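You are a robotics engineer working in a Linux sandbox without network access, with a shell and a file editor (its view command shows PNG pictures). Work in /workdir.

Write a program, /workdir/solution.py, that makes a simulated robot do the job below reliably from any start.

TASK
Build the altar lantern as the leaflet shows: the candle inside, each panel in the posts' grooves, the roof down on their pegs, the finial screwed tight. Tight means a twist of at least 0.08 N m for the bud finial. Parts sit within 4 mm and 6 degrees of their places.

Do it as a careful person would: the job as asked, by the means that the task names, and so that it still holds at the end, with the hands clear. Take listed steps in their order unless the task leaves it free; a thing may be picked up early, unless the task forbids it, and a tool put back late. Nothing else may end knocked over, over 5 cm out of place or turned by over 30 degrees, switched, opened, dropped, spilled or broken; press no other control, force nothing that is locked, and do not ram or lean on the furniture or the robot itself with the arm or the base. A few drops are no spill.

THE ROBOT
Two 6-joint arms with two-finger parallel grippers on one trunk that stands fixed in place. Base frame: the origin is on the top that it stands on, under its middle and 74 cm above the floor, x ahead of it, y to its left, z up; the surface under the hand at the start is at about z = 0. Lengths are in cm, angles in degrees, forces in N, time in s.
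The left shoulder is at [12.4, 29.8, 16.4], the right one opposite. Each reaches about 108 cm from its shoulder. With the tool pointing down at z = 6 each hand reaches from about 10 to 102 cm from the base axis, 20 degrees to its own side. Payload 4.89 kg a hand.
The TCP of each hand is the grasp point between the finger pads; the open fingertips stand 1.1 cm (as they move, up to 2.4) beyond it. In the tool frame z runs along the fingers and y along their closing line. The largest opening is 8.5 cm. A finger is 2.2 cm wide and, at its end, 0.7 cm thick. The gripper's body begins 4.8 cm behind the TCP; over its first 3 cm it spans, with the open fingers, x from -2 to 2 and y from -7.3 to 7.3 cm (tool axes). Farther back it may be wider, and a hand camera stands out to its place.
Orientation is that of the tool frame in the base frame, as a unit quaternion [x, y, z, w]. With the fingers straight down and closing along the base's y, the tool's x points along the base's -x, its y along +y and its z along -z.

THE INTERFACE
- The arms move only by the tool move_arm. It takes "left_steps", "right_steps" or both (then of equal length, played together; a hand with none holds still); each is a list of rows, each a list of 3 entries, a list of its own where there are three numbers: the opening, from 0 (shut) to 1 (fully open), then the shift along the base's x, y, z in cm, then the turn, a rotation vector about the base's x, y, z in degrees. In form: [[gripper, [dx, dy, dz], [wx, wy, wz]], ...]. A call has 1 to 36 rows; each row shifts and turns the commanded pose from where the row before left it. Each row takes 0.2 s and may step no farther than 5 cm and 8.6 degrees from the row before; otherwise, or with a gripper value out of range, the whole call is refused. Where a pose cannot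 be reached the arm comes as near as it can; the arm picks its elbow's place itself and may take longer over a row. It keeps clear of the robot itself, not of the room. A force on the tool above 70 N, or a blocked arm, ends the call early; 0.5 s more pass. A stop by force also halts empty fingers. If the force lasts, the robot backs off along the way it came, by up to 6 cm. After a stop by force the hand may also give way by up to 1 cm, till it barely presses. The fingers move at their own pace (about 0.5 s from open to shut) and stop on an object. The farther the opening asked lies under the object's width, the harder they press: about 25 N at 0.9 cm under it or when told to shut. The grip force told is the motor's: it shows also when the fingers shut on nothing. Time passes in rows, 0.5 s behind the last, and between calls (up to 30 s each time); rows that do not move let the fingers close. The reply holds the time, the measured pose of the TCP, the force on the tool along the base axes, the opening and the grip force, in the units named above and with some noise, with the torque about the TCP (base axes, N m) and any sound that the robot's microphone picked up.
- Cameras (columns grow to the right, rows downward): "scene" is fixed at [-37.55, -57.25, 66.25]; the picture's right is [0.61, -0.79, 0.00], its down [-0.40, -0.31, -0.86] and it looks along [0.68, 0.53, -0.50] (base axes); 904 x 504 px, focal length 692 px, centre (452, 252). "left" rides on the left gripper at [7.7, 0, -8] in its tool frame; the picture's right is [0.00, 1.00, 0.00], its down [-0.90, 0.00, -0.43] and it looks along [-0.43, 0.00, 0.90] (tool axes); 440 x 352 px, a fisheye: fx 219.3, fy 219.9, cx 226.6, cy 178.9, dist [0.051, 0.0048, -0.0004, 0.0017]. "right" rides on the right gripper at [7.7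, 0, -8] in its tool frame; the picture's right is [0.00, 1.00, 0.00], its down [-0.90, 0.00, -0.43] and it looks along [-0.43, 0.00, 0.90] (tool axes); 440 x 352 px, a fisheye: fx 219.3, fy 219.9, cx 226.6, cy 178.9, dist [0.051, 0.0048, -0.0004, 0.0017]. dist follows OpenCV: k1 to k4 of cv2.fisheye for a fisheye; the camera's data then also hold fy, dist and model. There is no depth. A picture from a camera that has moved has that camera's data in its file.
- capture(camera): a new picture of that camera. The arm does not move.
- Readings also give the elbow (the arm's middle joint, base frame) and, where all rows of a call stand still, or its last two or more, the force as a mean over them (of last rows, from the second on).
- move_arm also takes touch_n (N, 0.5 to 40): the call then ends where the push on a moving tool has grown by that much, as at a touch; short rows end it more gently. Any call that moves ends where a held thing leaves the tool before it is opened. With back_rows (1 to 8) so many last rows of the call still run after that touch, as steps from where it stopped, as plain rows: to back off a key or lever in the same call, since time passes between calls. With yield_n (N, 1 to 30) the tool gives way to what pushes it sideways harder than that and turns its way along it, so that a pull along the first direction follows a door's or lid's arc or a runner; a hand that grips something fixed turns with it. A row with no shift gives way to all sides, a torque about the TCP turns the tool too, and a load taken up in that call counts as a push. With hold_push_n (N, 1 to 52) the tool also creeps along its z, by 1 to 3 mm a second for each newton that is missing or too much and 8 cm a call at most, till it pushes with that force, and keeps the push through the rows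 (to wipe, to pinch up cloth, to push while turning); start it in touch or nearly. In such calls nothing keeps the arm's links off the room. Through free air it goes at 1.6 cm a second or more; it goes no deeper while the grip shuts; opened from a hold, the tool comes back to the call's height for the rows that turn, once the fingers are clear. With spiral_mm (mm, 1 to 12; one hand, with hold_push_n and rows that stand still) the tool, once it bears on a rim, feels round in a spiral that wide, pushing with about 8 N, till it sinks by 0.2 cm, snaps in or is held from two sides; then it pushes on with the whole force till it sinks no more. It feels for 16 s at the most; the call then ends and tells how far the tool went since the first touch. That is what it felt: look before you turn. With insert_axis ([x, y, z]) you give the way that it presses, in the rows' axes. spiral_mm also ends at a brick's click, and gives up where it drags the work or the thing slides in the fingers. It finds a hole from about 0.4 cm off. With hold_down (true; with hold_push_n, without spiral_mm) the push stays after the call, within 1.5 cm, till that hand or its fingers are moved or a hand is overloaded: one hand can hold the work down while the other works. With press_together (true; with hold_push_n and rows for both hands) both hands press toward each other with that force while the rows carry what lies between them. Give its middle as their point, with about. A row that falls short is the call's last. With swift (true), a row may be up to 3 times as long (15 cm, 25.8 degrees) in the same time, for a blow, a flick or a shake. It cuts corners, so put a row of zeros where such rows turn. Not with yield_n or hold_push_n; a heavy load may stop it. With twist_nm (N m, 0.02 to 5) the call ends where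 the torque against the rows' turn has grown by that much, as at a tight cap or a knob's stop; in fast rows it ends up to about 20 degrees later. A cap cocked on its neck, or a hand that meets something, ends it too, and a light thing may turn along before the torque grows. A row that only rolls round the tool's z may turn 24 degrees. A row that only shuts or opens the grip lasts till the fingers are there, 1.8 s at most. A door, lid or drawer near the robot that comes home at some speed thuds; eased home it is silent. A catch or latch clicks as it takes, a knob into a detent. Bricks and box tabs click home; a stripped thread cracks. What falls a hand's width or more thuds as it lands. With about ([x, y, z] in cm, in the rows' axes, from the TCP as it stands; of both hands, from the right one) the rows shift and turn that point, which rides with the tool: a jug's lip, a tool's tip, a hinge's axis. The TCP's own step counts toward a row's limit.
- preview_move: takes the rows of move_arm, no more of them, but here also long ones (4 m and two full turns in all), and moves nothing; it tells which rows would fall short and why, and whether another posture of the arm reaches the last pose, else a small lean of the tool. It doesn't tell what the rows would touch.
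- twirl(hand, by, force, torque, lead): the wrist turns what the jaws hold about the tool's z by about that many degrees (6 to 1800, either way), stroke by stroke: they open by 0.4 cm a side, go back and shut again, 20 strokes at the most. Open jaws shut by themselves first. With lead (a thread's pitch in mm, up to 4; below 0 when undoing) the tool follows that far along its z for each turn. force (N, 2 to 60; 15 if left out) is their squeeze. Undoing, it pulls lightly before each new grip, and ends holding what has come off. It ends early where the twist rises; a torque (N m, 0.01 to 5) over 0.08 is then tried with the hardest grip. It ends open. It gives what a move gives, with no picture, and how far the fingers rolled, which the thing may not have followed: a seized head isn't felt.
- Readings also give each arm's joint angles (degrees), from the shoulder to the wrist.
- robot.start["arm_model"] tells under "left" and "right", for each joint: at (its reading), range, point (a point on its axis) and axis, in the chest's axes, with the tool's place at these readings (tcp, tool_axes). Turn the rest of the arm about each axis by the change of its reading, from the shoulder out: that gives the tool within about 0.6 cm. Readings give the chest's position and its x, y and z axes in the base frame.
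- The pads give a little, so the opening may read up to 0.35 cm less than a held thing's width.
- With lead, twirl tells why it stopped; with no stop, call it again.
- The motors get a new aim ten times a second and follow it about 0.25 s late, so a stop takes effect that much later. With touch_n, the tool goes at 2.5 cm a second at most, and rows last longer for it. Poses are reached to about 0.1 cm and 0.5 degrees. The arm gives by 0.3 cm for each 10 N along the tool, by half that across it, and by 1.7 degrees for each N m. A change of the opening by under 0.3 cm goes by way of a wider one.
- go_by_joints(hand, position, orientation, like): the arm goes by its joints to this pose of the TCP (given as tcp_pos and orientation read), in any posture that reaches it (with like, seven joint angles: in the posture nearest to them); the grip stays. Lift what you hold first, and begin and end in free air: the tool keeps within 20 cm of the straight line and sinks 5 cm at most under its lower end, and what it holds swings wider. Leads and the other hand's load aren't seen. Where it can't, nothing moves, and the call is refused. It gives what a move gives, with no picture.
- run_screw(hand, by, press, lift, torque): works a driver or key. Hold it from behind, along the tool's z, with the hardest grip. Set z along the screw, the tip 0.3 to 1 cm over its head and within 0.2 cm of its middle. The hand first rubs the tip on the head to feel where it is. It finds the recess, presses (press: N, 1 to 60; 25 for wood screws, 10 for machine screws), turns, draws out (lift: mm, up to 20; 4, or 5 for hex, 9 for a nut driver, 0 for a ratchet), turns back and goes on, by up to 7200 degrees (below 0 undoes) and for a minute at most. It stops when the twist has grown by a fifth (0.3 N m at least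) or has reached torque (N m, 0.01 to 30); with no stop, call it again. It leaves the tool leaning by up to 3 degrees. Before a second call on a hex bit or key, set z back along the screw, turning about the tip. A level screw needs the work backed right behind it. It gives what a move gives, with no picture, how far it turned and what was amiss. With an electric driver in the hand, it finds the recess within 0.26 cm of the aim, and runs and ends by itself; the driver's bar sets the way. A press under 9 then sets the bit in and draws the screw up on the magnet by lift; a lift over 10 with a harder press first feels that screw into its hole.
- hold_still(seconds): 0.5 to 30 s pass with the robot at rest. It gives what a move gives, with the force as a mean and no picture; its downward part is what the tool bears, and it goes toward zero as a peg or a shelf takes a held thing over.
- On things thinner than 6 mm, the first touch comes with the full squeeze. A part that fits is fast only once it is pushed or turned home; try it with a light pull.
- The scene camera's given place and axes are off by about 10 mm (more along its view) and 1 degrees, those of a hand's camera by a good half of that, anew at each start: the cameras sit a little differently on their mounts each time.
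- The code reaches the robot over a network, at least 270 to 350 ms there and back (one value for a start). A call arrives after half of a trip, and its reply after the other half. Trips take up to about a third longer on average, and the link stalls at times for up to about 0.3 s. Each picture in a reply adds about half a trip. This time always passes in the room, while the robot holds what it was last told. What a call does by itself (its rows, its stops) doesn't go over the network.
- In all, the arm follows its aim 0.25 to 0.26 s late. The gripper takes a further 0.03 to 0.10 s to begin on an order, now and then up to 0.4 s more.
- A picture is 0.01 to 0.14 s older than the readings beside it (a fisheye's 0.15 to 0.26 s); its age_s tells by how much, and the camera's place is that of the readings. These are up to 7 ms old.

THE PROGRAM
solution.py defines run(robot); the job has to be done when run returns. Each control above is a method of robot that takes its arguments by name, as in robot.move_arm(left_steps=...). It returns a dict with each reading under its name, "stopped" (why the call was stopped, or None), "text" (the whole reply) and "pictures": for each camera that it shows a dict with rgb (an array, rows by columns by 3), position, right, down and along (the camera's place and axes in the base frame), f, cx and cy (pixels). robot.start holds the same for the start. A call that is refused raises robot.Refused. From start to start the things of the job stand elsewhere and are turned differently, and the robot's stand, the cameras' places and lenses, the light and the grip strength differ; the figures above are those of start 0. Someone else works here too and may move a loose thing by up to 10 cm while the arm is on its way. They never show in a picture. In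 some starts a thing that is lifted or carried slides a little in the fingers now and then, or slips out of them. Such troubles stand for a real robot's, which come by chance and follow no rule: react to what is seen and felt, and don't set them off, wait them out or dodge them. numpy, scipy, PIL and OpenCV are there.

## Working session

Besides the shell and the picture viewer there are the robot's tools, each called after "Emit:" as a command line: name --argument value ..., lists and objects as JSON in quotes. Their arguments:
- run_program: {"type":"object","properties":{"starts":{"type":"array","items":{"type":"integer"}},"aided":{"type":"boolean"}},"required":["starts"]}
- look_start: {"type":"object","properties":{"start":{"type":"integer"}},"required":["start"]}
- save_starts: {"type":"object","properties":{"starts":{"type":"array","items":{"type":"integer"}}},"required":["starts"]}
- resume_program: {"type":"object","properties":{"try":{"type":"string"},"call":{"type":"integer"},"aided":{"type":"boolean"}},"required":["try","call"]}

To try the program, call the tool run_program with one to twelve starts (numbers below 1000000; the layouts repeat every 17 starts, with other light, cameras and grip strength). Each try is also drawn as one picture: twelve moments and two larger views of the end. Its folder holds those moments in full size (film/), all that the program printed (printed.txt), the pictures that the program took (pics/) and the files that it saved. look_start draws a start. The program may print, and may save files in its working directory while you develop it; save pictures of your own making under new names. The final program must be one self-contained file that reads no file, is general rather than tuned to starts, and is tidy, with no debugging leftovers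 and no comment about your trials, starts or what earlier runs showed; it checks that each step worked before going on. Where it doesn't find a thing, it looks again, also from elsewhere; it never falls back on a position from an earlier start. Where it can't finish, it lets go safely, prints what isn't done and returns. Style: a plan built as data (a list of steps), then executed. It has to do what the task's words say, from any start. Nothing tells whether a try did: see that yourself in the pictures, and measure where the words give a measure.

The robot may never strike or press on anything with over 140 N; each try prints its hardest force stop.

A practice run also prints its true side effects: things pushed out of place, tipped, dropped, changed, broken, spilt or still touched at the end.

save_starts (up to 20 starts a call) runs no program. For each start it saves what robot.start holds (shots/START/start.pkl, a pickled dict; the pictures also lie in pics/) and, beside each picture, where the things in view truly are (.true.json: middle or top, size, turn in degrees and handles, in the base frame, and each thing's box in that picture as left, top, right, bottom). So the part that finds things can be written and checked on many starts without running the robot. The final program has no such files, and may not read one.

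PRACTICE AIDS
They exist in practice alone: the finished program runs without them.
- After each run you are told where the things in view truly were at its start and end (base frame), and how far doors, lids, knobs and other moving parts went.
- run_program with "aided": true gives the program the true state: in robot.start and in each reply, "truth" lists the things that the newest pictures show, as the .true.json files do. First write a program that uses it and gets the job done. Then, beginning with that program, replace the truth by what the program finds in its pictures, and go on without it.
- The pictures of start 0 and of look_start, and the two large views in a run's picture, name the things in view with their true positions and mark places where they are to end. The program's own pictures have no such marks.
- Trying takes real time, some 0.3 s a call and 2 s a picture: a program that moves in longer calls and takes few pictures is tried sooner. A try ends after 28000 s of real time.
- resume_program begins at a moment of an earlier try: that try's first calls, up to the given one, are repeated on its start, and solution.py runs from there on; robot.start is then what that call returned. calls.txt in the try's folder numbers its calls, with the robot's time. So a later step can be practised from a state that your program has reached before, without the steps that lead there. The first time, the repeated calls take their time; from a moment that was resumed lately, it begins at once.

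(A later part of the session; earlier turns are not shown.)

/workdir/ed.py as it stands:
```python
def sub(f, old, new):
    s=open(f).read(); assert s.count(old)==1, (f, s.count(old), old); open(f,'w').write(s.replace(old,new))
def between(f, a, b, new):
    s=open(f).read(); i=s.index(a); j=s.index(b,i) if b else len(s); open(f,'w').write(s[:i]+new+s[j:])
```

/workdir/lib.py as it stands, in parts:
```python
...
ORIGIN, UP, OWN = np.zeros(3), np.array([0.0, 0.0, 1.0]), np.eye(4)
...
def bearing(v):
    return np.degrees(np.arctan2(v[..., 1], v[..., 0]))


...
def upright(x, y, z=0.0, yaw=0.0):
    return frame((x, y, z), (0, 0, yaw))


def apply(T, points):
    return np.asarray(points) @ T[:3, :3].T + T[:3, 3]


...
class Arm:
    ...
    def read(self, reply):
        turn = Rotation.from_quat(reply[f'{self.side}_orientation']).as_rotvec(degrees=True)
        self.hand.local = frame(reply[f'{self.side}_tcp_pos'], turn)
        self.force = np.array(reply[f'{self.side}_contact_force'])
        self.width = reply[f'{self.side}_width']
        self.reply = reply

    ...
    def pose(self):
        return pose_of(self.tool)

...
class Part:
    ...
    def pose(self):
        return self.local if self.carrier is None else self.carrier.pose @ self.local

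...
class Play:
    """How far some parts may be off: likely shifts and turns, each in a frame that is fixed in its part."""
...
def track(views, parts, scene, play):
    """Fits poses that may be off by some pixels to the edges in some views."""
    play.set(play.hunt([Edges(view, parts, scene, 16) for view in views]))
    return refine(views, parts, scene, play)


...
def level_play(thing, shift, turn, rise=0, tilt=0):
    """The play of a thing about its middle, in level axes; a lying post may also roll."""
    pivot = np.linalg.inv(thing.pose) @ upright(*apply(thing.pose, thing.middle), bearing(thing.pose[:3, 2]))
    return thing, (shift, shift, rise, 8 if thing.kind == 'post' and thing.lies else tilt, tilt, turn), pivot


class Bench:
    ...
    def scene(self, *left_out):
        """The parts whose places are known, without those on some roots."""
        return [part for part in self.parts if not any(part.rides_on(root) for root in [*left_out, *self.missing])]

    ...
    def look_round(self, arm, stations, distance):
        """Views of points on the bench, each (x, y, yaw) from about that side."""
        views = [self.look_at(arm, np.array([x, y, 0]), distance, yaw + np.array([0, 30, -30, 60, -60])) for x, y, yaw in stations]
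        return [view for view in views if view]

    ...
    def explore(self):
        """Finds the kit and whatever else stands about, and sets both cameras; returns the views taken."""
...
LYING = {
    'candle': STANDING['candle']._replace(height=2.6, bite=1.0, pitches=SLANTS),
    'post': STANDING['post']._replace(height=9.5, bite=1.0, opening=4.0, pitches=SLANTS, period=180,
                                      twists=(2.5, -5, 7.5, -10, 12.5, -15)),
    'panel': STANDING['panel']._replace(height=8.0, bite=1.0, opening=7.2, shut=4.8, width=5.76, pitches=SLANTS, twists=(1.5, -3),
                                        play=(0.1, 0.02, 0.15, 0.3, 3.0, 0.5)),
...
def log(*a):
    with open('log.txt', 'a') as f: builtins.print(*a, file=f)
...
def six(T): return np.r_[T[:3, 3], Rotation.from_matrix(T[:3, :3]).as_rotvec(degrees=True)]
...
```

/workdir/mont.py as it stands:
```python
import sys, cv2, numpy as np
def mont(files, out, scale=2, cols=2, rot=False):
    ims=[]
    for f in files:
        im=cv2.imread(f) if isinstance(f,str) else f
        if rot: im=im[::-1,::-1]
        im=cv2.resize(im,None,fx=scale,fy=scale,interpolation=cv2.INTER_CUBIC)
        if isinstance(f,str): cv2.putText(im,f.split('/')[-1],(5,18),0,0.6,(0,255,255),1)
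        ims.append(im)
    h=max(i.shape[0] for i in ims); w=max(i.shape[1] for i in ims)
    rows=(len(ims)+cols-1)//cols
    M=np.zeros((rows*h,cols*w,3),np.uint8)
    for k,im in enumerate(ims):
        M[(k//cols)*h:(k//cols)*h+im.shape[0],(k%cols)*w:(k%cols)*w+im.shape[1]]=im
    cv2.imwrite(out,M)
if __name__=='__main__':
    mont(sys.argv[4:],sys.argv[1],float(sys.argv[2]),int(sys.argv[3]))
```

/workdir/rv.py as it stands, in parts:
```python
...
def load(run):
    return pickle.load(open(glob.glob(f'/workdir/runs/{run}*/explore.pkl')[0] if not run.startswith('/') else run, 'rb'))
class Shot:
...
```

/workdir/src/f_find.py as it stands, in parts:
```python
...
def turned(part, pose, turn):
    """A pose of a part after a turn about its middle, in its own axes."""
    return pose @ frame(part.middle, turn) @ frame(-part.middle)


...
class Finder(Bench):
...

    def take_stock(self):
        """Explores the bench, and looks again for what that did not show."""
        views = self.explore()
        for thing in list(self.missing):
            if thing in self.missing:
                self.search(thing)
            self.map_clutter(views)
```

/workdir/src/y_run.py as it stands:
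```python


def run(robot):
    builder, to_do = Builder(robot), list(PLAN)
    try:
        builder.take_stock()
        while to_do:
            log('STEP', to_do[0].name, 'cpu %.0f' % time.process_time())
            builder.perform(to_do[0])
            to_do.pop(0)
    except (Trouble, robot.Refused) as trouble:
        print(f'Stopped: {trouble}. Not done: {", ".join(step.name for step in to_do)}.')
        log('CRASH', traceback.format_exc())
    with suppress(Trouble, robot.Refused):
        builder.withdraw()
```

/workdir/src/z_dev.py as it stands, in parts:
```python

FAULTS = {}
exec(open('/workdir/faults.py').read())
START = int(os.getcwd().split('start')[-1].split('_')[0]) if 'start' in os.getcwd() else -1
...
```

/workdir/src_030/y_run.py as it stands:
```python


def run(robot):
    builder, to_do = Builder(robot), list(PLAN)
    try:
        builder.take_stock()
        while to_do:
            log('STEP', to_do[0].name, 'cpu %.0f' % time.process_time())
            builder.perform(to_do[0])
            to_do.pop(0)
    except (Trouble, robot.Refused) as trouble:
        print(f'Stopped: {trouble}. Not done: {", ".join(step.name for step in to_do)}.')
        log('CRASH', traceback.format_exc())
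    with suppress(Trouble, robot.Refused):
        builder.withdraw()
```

```bash
cd /workdir && cat src/g_build.py
```

```text
# ---------------------------------------------------------------- handling the parts

# height: of the TCP over the part's foot; bite: how far the fingers reach down its sides;
# opening, shut, width: of the jaws before, asked and when holding; turns, pitches: of the tool about the part, best first;
# period: the turn after which the part fits its place again; twists: what eases it past the rim of its place;
# play: how it may shift in the jaws (a panel shows the camera only its edge, so its slide is felt instead).
Handling = namedtuple('Handling', 'height bite opening shut width turns pitches period twists play')
ANY_TURN = range(0, 360, 30)
ROUND_PLAY, DANGLING_PLAY = (0.1, 0.02, 0.15, 0, 1.0, 0), (0.05, 0.05, 0.1, 5.0, 1.5, 1.0)
STANDING = {
    'candle': Handling(3.6, 2.8, 6.0, 2.9, 3.75, ANY_TURN, (0, 20, 35), 30, (), ROUND_PLAY),
    'post': Handling(11.5, 2.9, 3.4, 1.0, 2.0, (0, 10, -10, 180), (0, 15), 360, (2, -4, 6, -8), (0.05, 0.02, 0.15, 0.1, 1.0, 4.0)),
    'panel': Handling(9.2, 3.2, 1.7, 0.0, 0.5, (0, 180), (0, 15), 180, (), None),
    'roof': Handling(5.95, 1.5, 5.0, 2.2, 3.4, ANY_TURN, (0,), 60, (1.5, -3), (0.1, 0.02, 0.1, 0.1, 1.0, 2.0)),
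    'finial': Handling(2.75, 1.7, 4.6, 1.8, 2.65, ANY_TURN, (0, 20, 35), 30, (), ROUND_PLAY),
}
SLANTS = (45, 60, -60, 30, -45, -30, 75, -75, 90, -90, 15, 0, 105, -105)
LYING = {
    'candle': STANDING['candle']._replace(height=2.6, bite=1.0, pitches=SLANTS),
    'post': STANDING['post']._replace(height=9.5, bite=1.0, opening=4.0, pitches=SLANTS, period=180,
                                      twists=(2.5, -5, 7.5, -10, 12.5, -15)),
    'panel': STANDING['panel']._replace(height=8.0, bite=1.0, opening=7.2, shut=4.8, width=5.76, pitches=SLANTS, twists=(1.5, -3),
                                        play=(0.1, 0.02, 0.15, 0.3, 3.0, 0.5)),
    'finial': STANDING['finial']._replace(height=1.9, bite=0.8, pitches=SLANTS),
}
ON_EDGE = STANDING['panel']._replace(height=8.6, bite=1.0, opening=2.0, pitches=SLANTS, twists=(1.5, -3))
HOVER, LIFT = 3.2, 3.0
PROBES = [ORIGIN] * 2 + [radius * heading(angle + 450 * radius) for radius in (0.1, 0.2) for angle in (0, 180, 90, 270)]
THREAD_PITCH, THREAD_TURNS, TIGHT = 0.1, 6, 0.12
ATTEMPTS = 5

# A grasp is the tool's frame in the part's, and the turn with which the part is then set down.
Grasp = namedtuple('Grasp', 'arm how local spin')
Step = namedtuple('Step', 'name action kind onto local entry')


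def grip_frame(how, turn, pitch):
    return tool_frames(tool_pose((how.height + 0.012 * abs(pitch) * (how.bite > 1)) * UP, turn, pitch))


def undersides(part):
    """The handlings for a part that leans or lies, each with the way to what bears it and how far that is, in its own axes."""
    if part.kind == 'panel':
        yield LYING['panel'], np.copysign(1, -part.pose[2, 1]) * heading(90), PANEL_THICKNESS / 2
        if abs(part.pose[2, 1]) < 0.2:
            yield ON_EDGE, np.copysign(1, -part.pose[2, 0]) * heading(0), 2.2
    elif part.kind in LYING:
        yield LYING[part.kind], heading(bearing(-part.pose[2])), LYING[part.kind].width / 2


def holds(part):
    """The ways for a hand to hold a part as it stands, leans or lies: (handling, the tool's frame in the part's, awkwardness)."""
    found, how, edges = [], STANDING[part.kind], outline([Part(part.kind, OWN)])
    stands = part.pose[2, 2] > 0.995 if part.kind in SLOTS else not part.lies
    for turn, pitch in itertools.product(how.turns, how.pitches if stands else ()):
        found.append((how, grip_frame(how, turn, pitch), pitch / 10 + 0.6 * how.turns.index(turn) * (part.kind == 'post')))
    for how, down, under in undersides(part) if part.astray else ():
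        lowers = {'post': (0, 2, 4, 6), 'panel': (0, 2)}.get(part.kind, (0,))
        for turn, pitch, lower in itertools.product(bearing(down) + np.array([0, 180]), how.pitches, lowers):
            tool = frame(-lower * UP) @ grip_frame(how, turn, pitch)
            # The fingertips stop short of what the part lies or leans on.
            tips = apply(tool, np.c_[rectangle(2.2, how.width), np.full(4, fingertip(how.width))])
            beyond = down * np.sign(tool[:3, 2] @ down + 0.01)
            tool = frame(-max((tips @ beyond).max() - under + 0.08, 0) * beyond) @ tool
            body = hand_spheres(how.opening)[:5]
            if (part.pose @ tool)[2, 2] < -0.45 and (cdist(edges, apply(tool, body[:, :3])) > body[:, 3] + 0.3).all():
                found.append((how, tool, 0.15 * (how.pitches.index(pitch) + lower) + 5 * stands + 2 * (how is ON_EDGE)))
    return found


def deepened(how, tool, places, scene):
    """A hold by the fingertips, made as much deeper as there is room behind the part in each of some places."""
    tips = np.c_[np.vstack([rectangle(2.2, how.width + more) for more in (-1, 0, 1.4)]), np.full(12, fingertip(how.width))]
    room = min(leeway(apply(place @ tool, tips), (place @ tool)[:3, 2], scene).min() for place in places)
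    return tool @ frame(np.clip(room - 0.1, 0, 0.7) * UP)


def standoff(part, grasp):
    """How far over its grip the open hand stands to look at a part."""
    over = outline([part])[:, 2].max() - (part.pose @ grasp.local)[2, 3]
    return max(over + fingertip(grasp.how.opening) + 2.0, 4.0)


def load_of(part, in_hand):
    """Spheres, in the tool frame, of a part that is held like this."""
    points = outline([Part(part.kind, in_hand)], 1.5)
    return np.c_[points, np.full(len(points), 0.4)]


class Builder(Finder):
    """Takes parts and sets them in their places."""

    turns = 0.0  # that the finial has made on its thread
    put_off = ()  # the parts for which there was no room in this step
    gripped = None  # the held part's frame in the hand, and the width of the jaws, when they shut

    def grasps(self, part, seat):
        """The ways to take a part and to set it down, best first: (cost, grasp)."""
        # The fingers are known to fit between a standing part's neighbours on its rack and on the lantern.
        columns = [self.columns(), self.columns(part if part.astray else part.root), self.columns(part, (seat.onto or part).root)]
        # The shapes are rough, so a part that is astray is tried with less room; a lying post only if waiting has not helped.
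        needed = 0.4 if part.kind == 'post' and part.lies and part not in self.put_off else -0.5 * part.astray
        ways, rated = [], []
        for how, local, awkward in holds(part):
            for spin in range(0, 360, how.period):
                places = part.pose, place_of(seat, spin)
                hold = deepened(how, local, places, self.scene(part)) if how is LYING['panel'] else local
                ways.append((how, hold, spin, awkward, *[pose_of(place @ hold) for place in places]))
        for arm in self.arms:
            other = self.other(arm)
            spheres = np.vstack([MAST, other.spheres(self.parking(other)[-1])])
            every, by_source, by_seat = [Obstacles(each, spheres) for each in columns]
            known = {}

            def room(pose, near, opening):
                key = (near, *np.round(pose, 2))
                if key not in known:
                    known[key] = min(arm.clearance(pose, near, opening, NO_LOAD),
                                     arm.clearance(raised(pose, 14), every, opening, NO_LOAD), 3.0)
                return known[key]

            for how, hold, spin, awkward, take, put in ways:
                near_seat = by_seat if how is STANDING[part.kind] else by_source
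                least = room(take, by_source, how.opening)
                least = min(least, room(put, near_seat, how.opening)) if least > needed else least
                if least > needed:
                    rolls = np.array([wrap(pose[3] - arm.swing(pose)[0]) for pose in (take, put)])
                    cost = (np.abs(rolls).sum() + np.ptp(rolls)) / 600 + 1.5 * (arm is not self.active) + awkward
                    rated.append((cost - least + 3 * (least < 0.4), Grasp(arm, how, hold, spin)))
        rated.sort(key=lambda entry: entry[0])
        log('grasps', [(g.arm.side[0], pose_of(g.local)[3::2], g.spin, round(float(cost), 1)) for cost, g in rated[:3]], len(rated))
        return rated

    def approach(self, part, seat):
        """Brings the open hand over a part by the best grasp whose whole way is clear; returns that grasp."""
        grasps = [grasp for _, grasp in self.grasps(part, seat)]
        for arm in dict.fromkeys(grasp.arm for grasp in grasps):
            self.make_way(arm)
            tried = []
            for grasp in [grasp for grasp in grasps if grasp.arm is arm]:
                take, put = pose_of(part.pose @ grasp.local), pose_of(place_of(seat, grasp.spin) @ grasp.local)
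                if len(tried) == 24 or sum(np.allclose(take, earlier) for earlier in tried) == 2:
                    continue
                tried.append(take)
                arm.grip = grasp.how.opening
                room, there = self.way(arm, raised(take, standoff(part, grasp)))
                scene = self.surroundings(arm, part), grasp.how.width, load_of(part, np.linalg.inv(grasp.local))
                spare, over = arm.route(raised(take, LIFT), raised(put, seat.entry + HOVER), *scene)
                log('approach', arm.side, pose_of(grasp.local)[3::2], grasp.spin, 'room %.1f %.1f' % (room, spare))
                twist = tool_pose(ORIGIN, np.abs(np.cumsum([0, *grasp.how.twists])).max())
                if min(room, spare) > 0.5 and not arm.refuses(there, [take], over, [put, put + twist, put - twist]):
                    arm.follow(there)
                    return grasp
        raise Cramped(f'no arm can take the {part.kind} to its place')

    def shown(self, view, part, local):
        """What share of its edges a view shows of a part near this place on its carrier, and how far off it stands."""
        kept, part.local = part.local, local
        spin = 3 if STANDING[part.kind].period > 30 else 0
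        share, _ = track([view], [part], self.scene(), Play((part, (0.1, 0.1, 0.2, 0.5, 0.5, spin), OWN)))
        log('shown', part.kind, '%.2f' % share, six(np.linalg.inv(local) @ part.local))
        off, part.local = np.linalg.norm(part.local[:3, 3] - local[:3, 3]), kept
        return share, off

    def turn_about(self, view, part):
        """Notes if a standing post's grooves face the other way, which does not show while it lies; tells whether they do."""
        if part.kind != 'post' or part.astray:
            return False
        turns = [part.local, part.local @ upright(0, 0, 0, 180)]
        as_thought, about = [self.shown(view, part, local)[0] for local in turns]
        part.local = turns[bool(about > as_thought + 0.05)]
        return part.local is turns[1]

    def come_to(self, part, seat):
        """Approaches a part until a look from there shows it, and the loose things beside it, in their places."""
        gone = [thing for thing in (self.things['base'], part.root) if thing in self.missing]
        for _ in range(4):
            for thing in gone:
                if thing in self.missing:
                    self.search(thing)
            grasp = self.approach(part, seat)
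            view = self.look(grasp.arm)
            near = [thing for thing in self.scene(part) if thing.kind in LOOSE and thing.carrier is None
                    and part.carrier is None and np.linalg.norm(thing.pose[:2, 3] - part.pose[:2, 3]) < 20]
            gone = [thing for thing in (part.root, *near) if not self.sight(view, thing)]
            if not gone and not self.turn_about(view, part):
                return grasp
            self.missing += gone
        raise Trouble(f'the {part.kind} is not where it was seen')

    def sight_held(self, view, part, grasp):
        """Follows how the held part sits in the jaws; tells how far it has slid down."""
        how, (first, width) = grasp.how, self.gripped
        pivot = upright(0, 0, how.height, bearing(first[1, :3]) - 90)
        if grasp.arm.width < width - 0.1:
            play, guesses = DANGLING_PLAY, [first @ frame((0.3 - how.bite) * UP)]
        elif how.play:
            play, guesses = how.play, [part.local] + [first @ frame(-slide * UP) for slide in np.arange(0.4, how.bite, 0.4)]
        else:
            return 0.0
        trials = [(0.45, guesses[0])]
        for guess in guesses:
            part.local = guess
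            share, _ = track([view], [part], self.scene(), Play((part, play, pivot)))
            trials.append((share - 0.06 * (guess is not guesses[0]), part.local))
        part.local = max(trials, key=lambda trial: trial[0])[1]
        log('held', part.kind, np.array([t[0] for t in trials[1:]]), 'foot', part.local[:3, 3] - first[:3, 3], 'turn', turn_between(first, part.local))
        slide = (first[:3, 3] - part.local[:3, 3]) @ first[:3, 2]
        if slide < 0.25:
            part.local = part.local @ frame(slide * UP)
        return slide

    def reach_down(self, part, grasp):
        """Lowers the open hand round the part that it stands over; returns the pose aimed at."""
        arm, pose = grasp.arm, pose_of(part.pose @ grasp.local)
        if arm.glide(raised(pose, standoff(part, grasp) - 1.2)) or arm.lower(arm.pose[2] - pose[2] - 0.8, 0.5, 6) or arm.glide(pose):
            arm.rise(standoff(part, grasp))
            raise Trouble(f'the fingers met something by the {part.kind}')
        return pose

    def take(self, part, grasp):
        """Shuts the hand that stands over a part on it."""
        arm, pose = grasp.arm, self.reach_down(part, grasp)
        sits = np.linalg.inv(arm.tool) @ part.pose
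        arm.set_grip(grasp.how.shut)
        if abs(arm.width - grasp.how.width) > 0.35:
            self.release(part, grasp, None)
            raise Trouble(f'the fingers did not get the {part.kind}')
        part.carrier, part.local = arm.hand, np.linalg.inv(tool_frames(pose)) @ part.pose
        part.local[[0, 2], 3] = sits[[0, 2], 3]
        arm.load, self.gripped = load_of(part, part.local), (part.local, arm.width)

    def lift(self, part, grasp):
        """Lifts a part, and checks that it has come along."""
        grasp.arm.rise(LIFT)
        if self.sight_held(self.look(grasp.arm), part, grasp) > grasp.how.bite / 4:
            raise Trouble(f'the {part.kind} slid in the fingers')

    def seat_pose(self, part, seat, grasp):
        """The pose of the tool that puts the held part on a seat."""
        return pose_of(place_of(seat, grasp.spin) @ np.linalg.inv(part.local))

    def feel_in(self, part, grasp, seated, entry):
        """Lowers the held part past the rim of its place and presses it home; tells whether it got there."""
        arm, foot, rim = grasp.arm, part.local[:3, 3], max(entry - 0.45, 0.28)

        def height():
            return arm.pose[2] - seated[2]

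        touched = height() > entry and (arm.glide(raised(seated, entry + 0.4), foot) or arm.lower(height() - rim + 0.4, 0.12, 4))
        log('ENTRY', touched, 'foot mm', foot_off(arm, seated, foot))
        if height() > entry + 0.35:
            # It meets the rim early, so it has slid down in the jaws.
            part.local = part.local @ frame((entry - height()) * UP)
            return False
        for twist in (0, *grasp.how.twists):
            if height() > rim:
                arm.push(7, 5, twist, foot)
                log('PUSHED', twist, 'foot mm', foot_off(arm, seated, foot))
        if height() > rim:
            return False
        touched = touched and height() < 0.18 or arm.lower(height() + grasp.how.bite, 0.35, 5)
        for force in (8, 14):
            if height() > 0.18:
                arm.push(force, 8 + int(2.5 * height()))
        log('HOME', touched, 'foot mm', foot_off(arm, seated, foot))
        return touched and height() < max(entry / 3, 0.28)

    def insert(self, part, seat, grasp):
        """Carries the held part to a seat and feels it in, looking again after each miss."""
        arm = grasp.arm
        for probe in PROBES:
            seated = self.seat_pose(part, seat, grasp)
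            if np.linalg.norm(arm.pose[:2] - seated[:2]) > 1:
                self.travel(arm, raised(seated, seat.entry + HOVER))
            view = self.look(arm)
            self.sight_held(view, part, grasp)
            if seat.onto and not self.sight(view, seat.onto):
                self.missing.append(seat.onto.root)
                self.search(seat.onto.root)
                continue
            seated = self.seat_pose(part, seat, grasp)
            seated[:3] += apply(upright(0, 0, 0, seated[3]), probe)
            log('PROBE', part.kind, 10 * probe)
            if self.feel_in(part, grasp, seated, seat.entry):
                return
            arm.rise(self.seat_pose(part, seat, grasp)[2] + seat.entry + 2 - arm.pose[2])
        raise Trouble(f'the {part.kind} does not go into its place')

    def release(self, part, grasp, seat):
        """Opens the hand and draws it off a part that is now on a seat, or (None) somewhere unknown."""
        arm = grasp.arm
        arm.set_grip(grasp.how.opening)
        arm.load = NO_LOAD
        if seat:
            part.carrier, part.local = seat.onto, seat.local @ upright(0, 0, 0, grasp.spin)
        else:
            self.lose(part)
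        arm.rise(standoff(part, grasp), 1.0)

    def put_back(self, part, grasp, origin):
        """Returns a held part to where it came from; failing that, sets it down on whatever is under it."""
        grasp = grasp._replace(spin=0)
        try:
            self.insert(part, origin, grasp)
        except Trouble as trouble:
            origin, down = None, isinstance(trouble, Slipped)
            with suppress(Trouble):
                while not down and part.pose[2, 3] > -0.5:
                    down = grasp.arm.lower(5, 0.4, 4)
        self.release(part, grasp, origin)

    def move(self, part, seat):
        """Takes a part to a seat; the hand is open and clear of it afterwards, whatever happened."""
        grasp = self.come_to(part, seat)
        origin = self.seat_of(part)
        self.seats[part] += [origin, seat]
        self.take(part, grasp)
        try:
            self.lift(part, grasp)
            self.insert(part, seat, grasp)
        except Slipped:
            self.release(part, grasp, None)
            raise
        except Trouble:
            self.put_back(part, grasp, origin)
            raise
        self.release(part, grasp, seat)

    def inspect(self, part):
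        """Checks that a part stands on its seat."""
        view = self.look(self.active)
        self.sight(view, part.carrier)
        share, off = self.shown(view, part, part.local)
        if share < 0.5 or off > 0.35:
            self.lose(part)
            raise Trouble(f'the {part.kind} is not seen in its place')

    def effort(self, part, seat):
        """The cost of the best grasp that takes a part to a seat; a panel's foot is from now on the end that serves better."""
        ends = []
        for part.local in [part.local] + [turned(part, part.local, (0, 180, 0))] * (part.kind == 'panel'):
            ends.append((min([cost for cost, _ in self.grasps(part, seat)], default=np.inf), part.local))
        cost, part.local = min(ends, key=lambda end: end[0])
        return cost

    def clear_spots(self, part):
        """Seats where the bench has most room for a part to rest much as it does now."""
        cells = self.cells[(np.abs(self.cells - [32, 0]) < [16, 50]).all(1)]
        room = cdist(cells, np.vstack([self.columns(part), *[arm.foot for arm in self.arms]])[:, :2]).min(1)
        level = settled(part, levelled(part))
        level[:2, 3] -= apply(level, part.middle)[:2]
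        for _ in range(3):
            spot = cells[room.argmax()]
            room[np.linalg.norm(cells - spot, axis=1) < 12] = 0
            yield from (Seat(None, upright(*spot, 0, yaw) @ level, 0.5) for yaw in range(0, 360, 60))

    def detour(self, part, spot, seat):
        """The cost of taking a part to a seat by way of a spot."""
        here, part.local = part.local, spot.local
        onward, part.local = self.effort(part, seat), here
        return onward + (self.effort(part, spot) if onward < np.inf else 0)

    def stand_up(self, part):
        """Stands a post or panel that is astray in its rack; where that is too cramped, by way of a clear spot."""
        slot = self.seats[part][0]
        with suppress(Cramped):
            self.effort(part, slot)
            return self.move(part, slot)
        rated = [(self.detour(part, spot, slot), spot) for spot in list(self.clear_spots(part))]
        for cost, spot in sorted(rated, key=lambda entry: entry[0])[:4]:
            if cost < np.inf:
                with suppress(Cramped):
                    self.effort(part, spot)
                    self.move(part, spot)
                    break
        self.effort(part, slot)
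        self.move(part, slot)

    def mount(self, part, seat):
        """Sets a part in its place."""
        if part in self.missing:
            self.search(part)
            if part.carrier is seat.onto and np.allclose(part.local[:3, 3], seat.local[:3, 3]):
                return
        if part.astray and part.kind in SLOTS:
            self.stand_up(part)
        self.move(part, seat)
        self.inspect(part)

    def approach_upright(self, part):
        """Brings the open hand over a part so that the wrist has most room to roll; returns that grasp."""
        how = STANDING[part.kind]
        rolls = np.linspace(-110, 110, 12)[:, None] * tool_pose(ORIGIN, 1)
        for arm in (self.active, self.other(self.active)):
            self.make_way(arm)
            arm.grip = how.opening
            scene = self.surroundings(arm, part.root), how.opening, NO_LOAD
            grasps = [Grasp(arm, how, grip_frame(how, turn, 0), 0) for turn in range(0, 360, 15)]
            rooms = [arm.clearance(pose_of(part.pose @ grasp.local) + rolls, *scene) for grasp in grasps]
            grasp = grasps[np.argmax(rooms)]
            pose = pose_of(part.pose @ grasp.local)
            room, there = self.way(arm, raised(pose, standoff(part, grasp)))
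            log('upright', arm.side, 'room %.1f %.1f' % (room, max(rooms)))
            if min(room, max(rooms)) > 0.5 and not arm.refuses(there, [pose]):
                arm.follow(there)
                return grasp
        raise Trouble(f'no arm has room to turn the {part.kind}')

    def screw(self, part, seat):
        """Turns the part that rests on its stud until it is tight."""
        if part in self.missing:
            self.mount(part, self.seats[part][-1])
        grasp = self.approach_upright(part)
        arm = grasp.arm
        self.inspect(part)
        pose, before = self.reach_down(part, grasp), self.turns
        for _ in range(2 * THREAD_TURNS):
            stopped = arm.twirl(360, TIGHT, THREAD_PITCH)
            self.turns += arm.reply['fingers rolled'] / 360
            log('TWIRL', self.turns, arm.pose - pose, stopped)
            if stopped:
                break
            arm.glide(tool_pose(pose[:3] - THREAD_PITCH * (min(self.turns, THREAD_TURNS) - before) * UP, arm.pose[3]))
        tight = 'twist' in stopped and self.turns > THREAD_TURNS - 1
        self.seats[part].append(seat._replace(local=seat.local @ frame(THREAD_PITCH * max(THREAD_TURNS - self.turns, 0) * UP)))
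        self.release(part, grasp, self.seats[part][-1])
        if not tight:
            raise Trouble(f'the {part.kind} is not tight after {self.turns:.1f} turns')

    def perform(self, step):
        """Does a step of the plan, trying again after trouble; a post or panel that is hemmed in waits for a later step."""
        spares = [part for part in self.parts if part.kind == step.kind
                  and not (part.kind in SLOTS and part.rides_on(self.things['base']))]
        self.put_off = []
        for _ in range(ATTEMPTS + len(spares)):
            try:
                return step.action(self, spares[0], Seat(self.things[step.onto], step.local, step.entry))
            except Trouble as trouble:
                print(f'{step.name}: {trouble}')
                log('TROUBLE', trouble)
                if isinstance(trouble, Cramped):
                    self.put_off.append(spares[0])
                    spares.append(spares.pop(0))
        raise Trouble(f'{step.name} keeps failing')
```

```bash
cd /workdir && cat t34.py rv.py && ls runs | tail -30
```

```text
# lying posts: approach view and held view, share against roll
from rv import *
import multiprocessing as mp, sys
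lib.log=lambda *a:None
def cases(run):
    O=load(run); L=open(f'runs/{run}/log.txt').read().split('\n'); out=[]; last=None
    for k,o in enumerate(O):
        h=[i for i,(kind,l,c) in enumerate(o['parts']) if c=='hand' and kind=='post']
        if not h or o['width']<1.7: last=None; continue
        if last==h[0]: continue
        last=h[0]; kind,l,c=O[k-1]['parts'][h[0]]
        if c is None and l[2,2]<0.75:
            i=L.index(f'   look #{k}'); rest=[x for x in L[i:] if x.startswith(('HOME','TROUBLE','INJECT','PUSHED','PROBE','sight post rack'))]
            j=next(n for n,x in enumerate(rest) if x.startswith(('HOME','TROUBLE','INJECT')))
            probes=sum(x.startswith('PROBE') for x in rest[:j]); rack=any('rack' in x for x in rest[:j])
            tw=[x.split()[1] for x in rest[:j] if x.startswith('PUSHED')][-1:]
            out.append((run,k,h[0],f"{'rack' if rack else 'spot'} probes {probes} {tw} {rest[j][:9]}"))
    return out
def one(a):
    run,k,i,note=a; O=load(run); s=Shot(O[k-1]); p=s.parts[i]; first=p.local.copy(); A=[]; H=[]
    for spin in range(0,360,20):
        p.local=first@upright(0,0,0,spin); sh,am=track([s.view],[p],s.scene,Play(level_play(p,0.25,1.5))); A.append(sh)
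    s=Shot(O[k]); p=s.held; first=p.local.copy(); how=LYING['post']; pivot=upright(0,0,how.height,bearing(first[1,:3])-90)
    for spin in range(0,360,20):
        p.local=first@upright(0,0,0,spin); sh,am=track([s.view],[p],s.scene,Play((p,how.play,upright(0,0,0,-spin)@pivot))); H.append(sh)
    f=lambda X:' '.join('%2d'%min(99,100*x) for x in X)
    return f"{run} #{k} {note}\n   near {f(A)}\n   held {f(H)}"
if __name__=='__main__':
    runs=[r.split('/')[-2] for a in sys.argv[1:] for r in sorted(glob.glob(f'runs/{a}*/explore.pkl'))]
    C=sum(map(cases,runs),[]); pickle.dump(C,open('/tmp/C.pkl','wb'))
    with mp.Pool(2) as P:
        for r in P.imap(one,C): print(r,flush=True)
"""Viewer for explore.pkl of dev runs."""
from lib import *
import lib
from mont import mont
import pickle, glob
def load(run):
    return pickle.load(open(glob.glob(f'/workdir/runs/{run}*/explore.pkl')[0] if not run.startswith('/') else run, 'rb'))
class Shot:
    def __init__(s, o):
        s.o = o; s.hand = Part('hand', o['tool'], solids=[]); s.mount = Part('mount', o['mount'], solids=[])
        s.parts = [Part(k, l.copy()) for k, l, c in o['parts']]
        for p, (k, l, c) in zip(s.parts, o['parts']): p.carrier = None if c is None else s.hand if c == 'hand' else s.parts[c]
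        s.things = {p.kind: p for p in s.parts[:6]}
        s.view = View(o['pic'], o['tool'], s.mount, o['width'], o['arms']); s.view.raw = o['pic']['rgb']
        s.scene = [p for p in s.parts if p.root.kind not in o['missing']]
        s.held = next((p for p in s.parts if p.carrier is s.hand), None)
        s.truth = {}
        for t in o['truth'] or []: s.truth.setdefault(t['name'], []).append(t)
    def group(s, r): return [p for p in s.parts if p.rides_on(r)]
def show(view, parts, scene, scale=5, box=560, gain=1.3, dots=True, grow=1.15):
    im = cv2.resize(np.clip((view.raw[:, :, ::-1] / 255.) ** 0.8 * 255 * gain, 0, 255).astype(np.uint8), None, fx=scale, fy=scale, interpolation=cv2.INTER_CUBIC)
    e = Edges(view, parts, scene, 5)
    if not len(e.weight): return cv2.resize(im, (box, box))
    e.lock(np.zeros(len(e.weight))); S = lambda u: tuple(np.round(((u + 0.5) * scale - 0.5) * 4).astype(int))
    h = np.ptp(e.pixels, axis=0).max() / 2 * grow * scale; rad = int(max(4, 5 * 2 * h / box))
    for u, n, f, t in zip(e.pixels, e.normals, e.found, e.trust / e.weight) if dots else []:
        cv2.circle(im, S(u), rad, (255, 255, 0) if t > 0.3 and abs(f) < 1.2 else (0, 0, 255), -1, cv2.LINE_AA, 2)
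        if t > 0.3: cv2.line(im, S(u), S(u + n * f), (255, 255, 255), 1, cv2.LINE_AA, 2)
    c = (e.pixels.min(0) + e.pixels.max(0)) / 2 * scale
    M = np.array([[box / 2 / h, 0, box / 2 - c[0] * box / 2 / h], [0, box / 2 / h, box / 2 - c[1] * box / 2 / h]])
    return cv2.warpAffine(cv2.GaussianBlur(im, (0, 0), max(0.3, 0.4 * 2 * h / box)), M, (box, box))
def raw(view, gain=1.3): return np.clip((view.raw[:, :, ::-1] / 255.) ** 0.8 * 255 * gain, 0, 255).astype(np.uint8)
def save(ims, cols=3, name='view/a.png', scale=1): mont(ims, name, scale, cols)
031_start329
031_start330
032_start323
032_start325
032_start329
032_start330
033_start800
033_start801
033_start802
033_start803
033_start804
033_start805
034_start806
034_start807
034_start808
034_start809
034_start810
034_start811
035_start812
035_start813
035_start814
035_start815
035_start816
035_start817
036_start812
036_start813
036_start814
036_start815
036_start816
036_start817
```

```bash
cd /workdir && ./build.sh src/y_run.py src/z_dev.py && cat > t35.py <<'EOF'
# lying posts: evidence (agreed - missed) against roll in the far, near and held views
from rv import *
from t34 import cases
import multiprocessing as mp, sys
lib.log=lambda *a:None
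def one(a):
    run,k,i,note=a; O=load(run); s=Shot(O[k-1]); p=s.parts[i]; first=p.local.copy(); A=[]; H=[]; F=[]
    far=[]; j=k-2
    while j>0 and i in O[j]['lost'] and len(far)<4:
        far.append(Shot(O[j]).view); j-=1
    for spin in range(0,360,20):
        p.local=first@upright(0,0,0,spin); A.append(track([s.view],[p],s.scene,Play(level_play(p,0.25,1.5))))
        p.local=first@upright(0,0,0,spin); F.append(track(far,[p],s.scene,Play(level_play(p,0.25,1.5))) if far else (0,0))
    s=Shot(O[k]); p=s.held; first=p.local.copy(); how=LYING['post']; pivot=upright(0,0,how.height,bearing(first[1,:3])-90)
    for spin in range(0,360,20):
        p.local=first@upright(0,0,0,spin); H.append(track([s.view],[p],s.scene,Play((p,how.play,upright(0,0,0,-spin)@pivot))))
    f=lambda X:' '.join('%3d'%min(999,(2*sh-1)*am) for sh,am in X)
    g=lambda X:' '.join('%3d'%(100*sh) for sh,am in X)
    return f"{run} #{k} {note}  x axis up {first[2,0]:.2f} {s.parts[i].pose[2,:2]}\n   far  {f(F)}   | {g(F)}\n   near {f(A)}   | {g(A)}\n   held {f(H)}   | {g(H)}"
if __name__=='__main__':
    runs=[r.split('/')[-2] for a in sys.argv[1:] for r in sorted(glob.glob(f'runs/{a}*/explore.pkl'))]
    C=sum(map(cases,runs),[])
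    with mp.Pool(2) as P:
        for r in P.imap(one,C): print(r,flush=True)
EOF
time OMP_NUM_THREADS=1 python3 t35.py 036 2>&1 | cut -c1-200
```

```text
036_start812 #67 spot probes 1 [] HOME True  x axis up -0.96 [0.87 0.49]
   far  212 160 171 266 356 350 328 317 313 316 342 229 204 251 249 243 194 187   |  91  86  87  86  88  83  81  86  86  86  86  71  73  81  80  80  78  87
   near  72  69  83  81  88  80  32  36 160 159 156 152  41  70 124  48  64  74   |  84  82  77  77  78  66  58  60  88  88  86  88  61  70  82  63  70  84
   held  48  36  28   0  46  17 -39  16  19 101  86  18 -18   7  13  23  65  29   |  79  69  64  50  61  56  37  55  56  79  78  55  44  52  54  62  72  65
036_start812 #70 rack probes 1 ['2.5'] HOME True  x axis up -0.86 [0.86 0.5 ]
   far    0   0   0   0   0   0   0   0   0   0   0   0   0   0   0   0   0   0   |   0   0   0   0   0   0   0   0   0   0   0   0   0   0   0   0   0   0
   near  76  81  70  96 106 116  32  37 175 176 176 141  25 184 179 180 114  76   |  83  85  81  84  72  74  59  61  93  93  93  92  57  89  89  90  83  83
   held  22  20  28   5  37   8  -5   7  60  51  14  15  -4  15  15  71  35  26   |  66  64  71  52  67  53  47  53  75  71  55  56  47  57  58  83  65  69
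036_start812 #79 spot probes 1 [] HOME True  x axis up 0.87 [-0.96 -0.11]
   far    0   0   0   0   0   0   0   0   0   0   0   0   0   0   0   0   0   0   |   0   0   0   0   0   0   0   0   0   0   0   0   0   0   0   0   0   0
   near 111  88  18  17  39  42  47  61  31  31  37  50  63  46  54  20   5  94   |  76  74  55  55  60  61  70  73  66  68  69  69  77  62  64  56  51  76
   held  -2  23  20 -49  -6   0  35 -12  -4   0 -12  -4  -1  12  34 -53 -22 -13   |  49  58  56  33  47  49  64  44  46  50  42  47  49  54  61  32  42  45
036_start812 #82 rack probes 1 [] HOME True  x axis up 0.87 [-0.92 -0.39]
   far    0   0   0   0   0   0   0   0   0   0   0   0   0   0   0   0   0   0   |   0   0   0   0   0   0   0   0   0   0   0   0   0   0   0   0   0   0
   near  92  42  14  15  92 111  56  55  22  27  22  24  53  59  57   5 103  91   |  72  60  54  54  69  74  66  69  59  62  59  60  69  67  66  51  75  72
   held -17 -24 -21 -61 -37 -28 -27  -8 -25 -24 -28 -23 -20 -46 -25 -62 -34 -42   |  41  38  40  22  33  35  37  46  30  32  29  35  41  32  39  22  34  32
036_start813 #59 spot probes 1 [] HOME True  x axis up -0.97 [0.97 0.25]
   far  238 267 259 299 290 250 255 395 388 420 410 418 168 287 302 233 263 257   |  87  89  86  80  79  71  71  83  82  83  84  85  65  77  78  83  89  88
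   near  62  79  81  42 101  47  33 142 141 176 141  35  59  83  92  50  55  74   |  79  78  78  72  75  61  59  88  88  90  88  58  65  72  80  77  76  85
   held  46  27  49  46   9 -27 -47  25  92  94  77 -23 -13  34  18  59  61  50   |  75  64  72  65  53  41  35  57  76  76  70  42  45  59  55  69  76  77
036_start813 #63 rack probes 2 ['7.5'] HOME True  x axis up -0.85 [0.99 0.13]
   far    0   0   0   0   0   0   0   0   0   0   0   0   0   0   0   0   0   0   |   0   0   0   0   0   0   0   0   0   0   0   0   0   0   0   0   0   0
   near 106 105 121  60 140 141  70  69 141 140 136 136  81  87 156 128 123  95   |  97  97  94  64  78  78  69  66  84  83  82  82  69  71  93  94  92  93
   held  75  71  50 122  33  31  33  27  38  95  38  48   8  46  46  72  48  64   |  92  81  65  80  60  60  60  57  61  76  62  65  52  63  62  84  77  86
036_start813 #82 rack probes 11 ['-15'] HOME True  x axis up -0.04 [ 0.47 -0.88]
   far  511 512 475  57 453 457 458 439 425 236 215 259 265 237 250 246 235 370   |  90  91  87  54  87  88  88  88  86  69  70  87  88  85  86  84  72  85
   near  56  81  44  23  47 124 130 124 123  22  21  66  58  65  71  73 101 104   |  63  73  62  55  63  80  82  80  80  56  56  84  78  82  86  85  79  80
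   held  70  67  26  24   8   8  98  94  21  29  48  -2  46  48  54  53  71  44   |  77  76  59  58  52  52  83  82  57  58  62  49  73  81  84  85  86  63
036_start813 #95 rack probes 11 ['-15'] HOME True  x axis up -0.10 [ 0.47 -0.88]
   far    0   0   0   0   0   0   0   0   0   0   0   0   0   0   0   0   0   0   |   0   0   0   0   0   0   0   0   0   0   0   0   0   0   0   0   0   0
   near  46  65  54  43  49 110 124 123 119  18  17  49  59  59  72  73  69 116   |  61  69  66  63  62  78  81  81  80  55  55  91  81  80  85  87  86  79
   held  61  61  18  26  25  36  85  90  34  16  77  13  52  48  57  60  54  74   |  74  74  56  58  57  61  76  77  61  55  70  55  77  81  90  89  87  72
036_start813 #108 rack probes 11 ['-15'] HOME True  x axis up -0.10 [ 0.47 -0.88]
   far    0   0   0   0   0   0   0   0   0   0   0   0   0   0   0   0   0   0   |   0   0   0   0   0   0   0   0   0   0   0   0   0   0   0   0   0   0
   near  32  63  64  39  35 108 108 106 108  16  12  59  64  63  64  62  59  65   |  58  68  68  61  59  77  77  76  77  55  53  81  73  81  83  82  83  77
   held  60  61   8  30  27  39  86  87  30  20  68  15  55  50  50  62  79  75   |  73  74  52  60  57  62  76  76  60  56  67  55  78  83  86  91  92  72
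036_start813 #121 rack probes 12 ['-15'] HOME True  x axis up -0.11 [ 0.51 -0.86]
   far    0   0   0   0   0   0   0   0   0   0   0   0   0   0   0   0   0   0   |   0   0   0   0   0   0   0   0   0   0   0   0   0   0   0   0   0   0
   near  72  60  57  40  78  87 105 103 101  19  17  63  63  57  62  68  52  58   |  71  68  67  62  68  73  77  76  75  56  55  73  74  79  82  84  83  69
   held  30  41  70 -21   3  -4  18  51  68 -20   7   5  34  30  24  27  20  15   |  59  63  74  43  50  48  55  66  73  43  52  53  66  67  64  65  62  57
036_start814 #63 rack probes 1 ['-15'] HOME True  x axis up -0.87 [0.96 0.29]
   far  289 333 263 293 339 357 233 448 449 471 481 450 208 221 334 371 309 299   |  96  95  79  83  84  85  68  87  88  90  89  88  69  68  80  84  95  94
   near  71  54  91 117 100 145  14  36  32 172 174 177  28  40  34  89  88  51   |  81  73  81  83  76  78  54  59  58  91  91  91  57  61  60  81  79  71
   held  25  27  72 102  28  17 -17  18  28  68  45  11 -12  23  17  11  23  31   |  65  67  75  86  61  56  43  56  59  74  64  54  45  58  57  56  64  70
036_start814 #71 spot probes 0 [] INJECT po  x axis up -0.86 [0.94 0.12]
   far    0   0   0   0   0   0   0   0   0   0   0   0   0   0   0   0   0   0   |   0   0   0   0   0   0   0   0   0   0   0   0   0   0   0   0   0   0
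   near  80  89 110  81  82  87  26 180 179 178  85  54  20  67 145 111 115  90   |  98  96  92  84  71  73  58  97  97  98  72  66  55  67  81  90  94  97
   held  44  41  62  35  49  45  42  44  94  99  31  30  35  36 104  56  65  51   |  84  76  85  73  65  63  66  66  77  78  59  61  62  62  77  68  79  83
036_start815 #48 spot probes 0 [] INJECT po  x axis up -0.95 [0.83 0.43]
   far    0   0   0   0   0   0   0   0   0   0   0   0   0   0   0   0   0   0   |   0   0   0   0   0   0   0   0   0   0   0   0   0   0   0   0   0   0
   near  75  75  62  94  57  67  11  26 142 147  61  36  31  14 118 117  49  71   |  90  89  81  87  72  68  53  58  86  87  67  59  60  54  77  76  69  85
   held  42  42  16  24  33   6  -8  12  78  65 -33   4 -19  10  62  64  15  34   |  78  78  60  62  66  52  46  54  71  68  39  51  42  53  68  68  55  73
036_start816 #65 rack probes 11 ['-15'] HOME True  x axis up -0.41 [0.5  0.86]
   far    0   0   0   0   0   0   0   0   0   0   0   0   0   0   0   0   0   0   |   0   0   0   0   0   0   0   0   0   0   0   0   0   0   0   0   0   0
   near 137  99  93  93 145 175 121  66  94 130 156 155 122  60 123  93 100 137   |  93  91  88  88  89  89  81  67  71  79  82  81  78  66  77  71  72  93
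   held  82  64  56  53  72  82  72  49  36  24  82  84  42  42  15  35 105  31   |  83  84  80  77  82  84  74  65  61  57  73  73  63  63  54  60  94  59
036_start816 #78 rack probes 11 ['-15'] HOME True  x axis up -0.72 [0.52 0.85]
   far    0   0   0   0   0   0   0   0   0   0   0   0   0   0   0   0   0   0   |   0   0   0   0   0   0   0   0   0   0   0   0   0   0   0   0   0   0
   near 108  81  77  78 109  76 123  83  80 122 118 118  65  67  68 171 182  91   |  88  85  83  86  89  84  76  73  72  81  79  79  66  69  69  92  94  72
   held  25  18  20  14  31  39  34   6   7  13  31  30  29  10  12  16  55  68   |  70  64  65  62  75  75  65  53  53  56  63  65  63  54  55  57  80  86
036_start817 #63 spot probes 0 [] INJECT po  x axis up -0.14 [0.01 0.94]
   far    0   0   0   0   0   0   0   0   0   0   0   0   0   0   0   0   0   0   |   0   0   0   0   0   0   0   0   0   0   0   0   0   0   0   0   0   0
   near 135  78  91  69  69  63 100  87  47  60  -4 114 129  -8  10  40  13 124   |  89  79  81  79  79  76  84  81  59  67  48  80  84  47  52  60  53  85
   held  47  30 -32  33  -1  11  21 -12  12 -32   8  75  69  -2 -56 -54 -11  42   |  67  65  38  69  48  56  60  46  54  35  52  74  72  49  34  35  46  64
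036_start817 #73 spot probes 1 [] HOME True  x axis up -0.86 [0.78 0.63]
   far    0   0   0   0   0   0   0   0   0   0   0   0   0   0   0   0   0   0   |   0   0   0   0   0   0   0   0   0   0   0   0   0   0   0   0   0   0
   near  61  54  61  74   2  63  26 133 134 136  63  31  14  88  89  89  84  76   |  77  74  71  84  50  66  57  82  82  83  65  59  54  76  76  79  79  77
   held  16  20  31  14  60   9 -11 -16   0  31  31  21  -2 -21  19  37  28  20   |  61  64  70  58  73  54  45  42  50  63  62  58  49  40  57  67  60  64
036_start817 #76 spot probes 1 [] TROUBLE t  x axis up -0.83 [0.8 0.6]
   far    0   0   0   0   0   0   0   0   0   0   0   0   0   0   0   0   0   0   |   0   0   0   0   0   0   0   0   0   0   0   0   0   0   0   0   0   0
   near  71  64  65  98  87  69  28  32 165 167 167 165  32  23 137 160 113  65   |  80  77  77  84  74  70  58  59  90  90  90  90  59  56  86  88  82  78
   held  21  17  14  39  57  22   0 -23   0  22  33  21  -2  -7  12  59   9  28   |  64  62  59  72  74  58  49  40  49  59  64  58  48  46  55  73  53  69
real	0m32.518s
user	0m57.596s
sys	0m3.134s
```

```bash
cd /workdir && python3 - <<'EOF'
from ed import *
sub('src/f_find.py', '''    def take_stock(self):''', '''    def find_roll(self, post):
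        """Looks at a lying post from near by and from all sides, since its grooves tell how its tenon is turned."""
        x, y, _ = apply(post.pose, post.middle)
        views = self.look_round(self.active, [(x, y, bearing(post.pose[:3, 2]) + side) for side in (0, 90, 180, 270)], 20)
        trials = [(0, post.local)]
        for post.local in [turned(post, post.pose, spin * UP) for spin in range(0, 360, 20) if views]:
            share, amount = track(views, [post], self.scene(), Play(level_play(post, 0.25, 1.5)))
            trials.append(((share - 0.5) * amount, post.local))
        post.local = max(trials, key=lambda trial: trial[0])[1]
        log('ROLL', len(views), ' '.join('%d' % (2 * t[0]) for t in trials[1:]), 'x axis up', trials[0][1][2, 0], post.local[2, 0], 'turn', six(np.linalg.inv(trials[0][1]) @ post.local))

    def take_stock(self):''')
sub('src/g_build.py', '''        slot = self.seats[part][0]
        with suppress(Cramped):''', '''        slot = self.seats[part][0]
        if part.kind == 'post' and part.lies:
            self.find_roll(part)
        with suppress(Cramped):''')
EOF
python3 - <<'EOF'
exec(open('/workdir/faults.py').read())
F={}
for k,v in FAULTS.items():
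    F[k]={s:f for s,f in v.items() if s.startswith('post')}
open('/workdir/faults.py','w').write('FAULTS = '+repr(F)+'\n')
print(F)
EOF
./build.sh src/y_run.py src/z_dev.py
```

```text
{812: {'post 5': [('carry', (2, -0.39))], 'post 3': [('carry', (3, -0.21))], 'post 1': [('carry', (1, -0.16))]}, 813: {'post 6': [('carry', (3, 0.72))], 'post 4': [('carry', (3, -0.19))], 'post 2': [('carry', (3, -0.01))]}, 814: {'post 5': [('carry', (3, 0.67))], 'post 6': [('carry', (2, 0.71))], 'post 2': [('carry', (1, 0.67))]}, 815: {'post 6': [('carry', (1, 0.55))], 'post 3': [('carry', (1, -0.63))], 'post 2': [('carry', (1, 0.36))]}, 816: {'post 6': [('carry', (2, -0.47))], 'post 1': [('carry', (3, 0.78))], 'post 4': [('carry', (1, -0.75))]}, 817: {'post 1': [('carry', (1, 0.43))], 'post 2': [('carry', (1, 0.33))], 'post 5': [('carry', (3, -0.07))]}}
```

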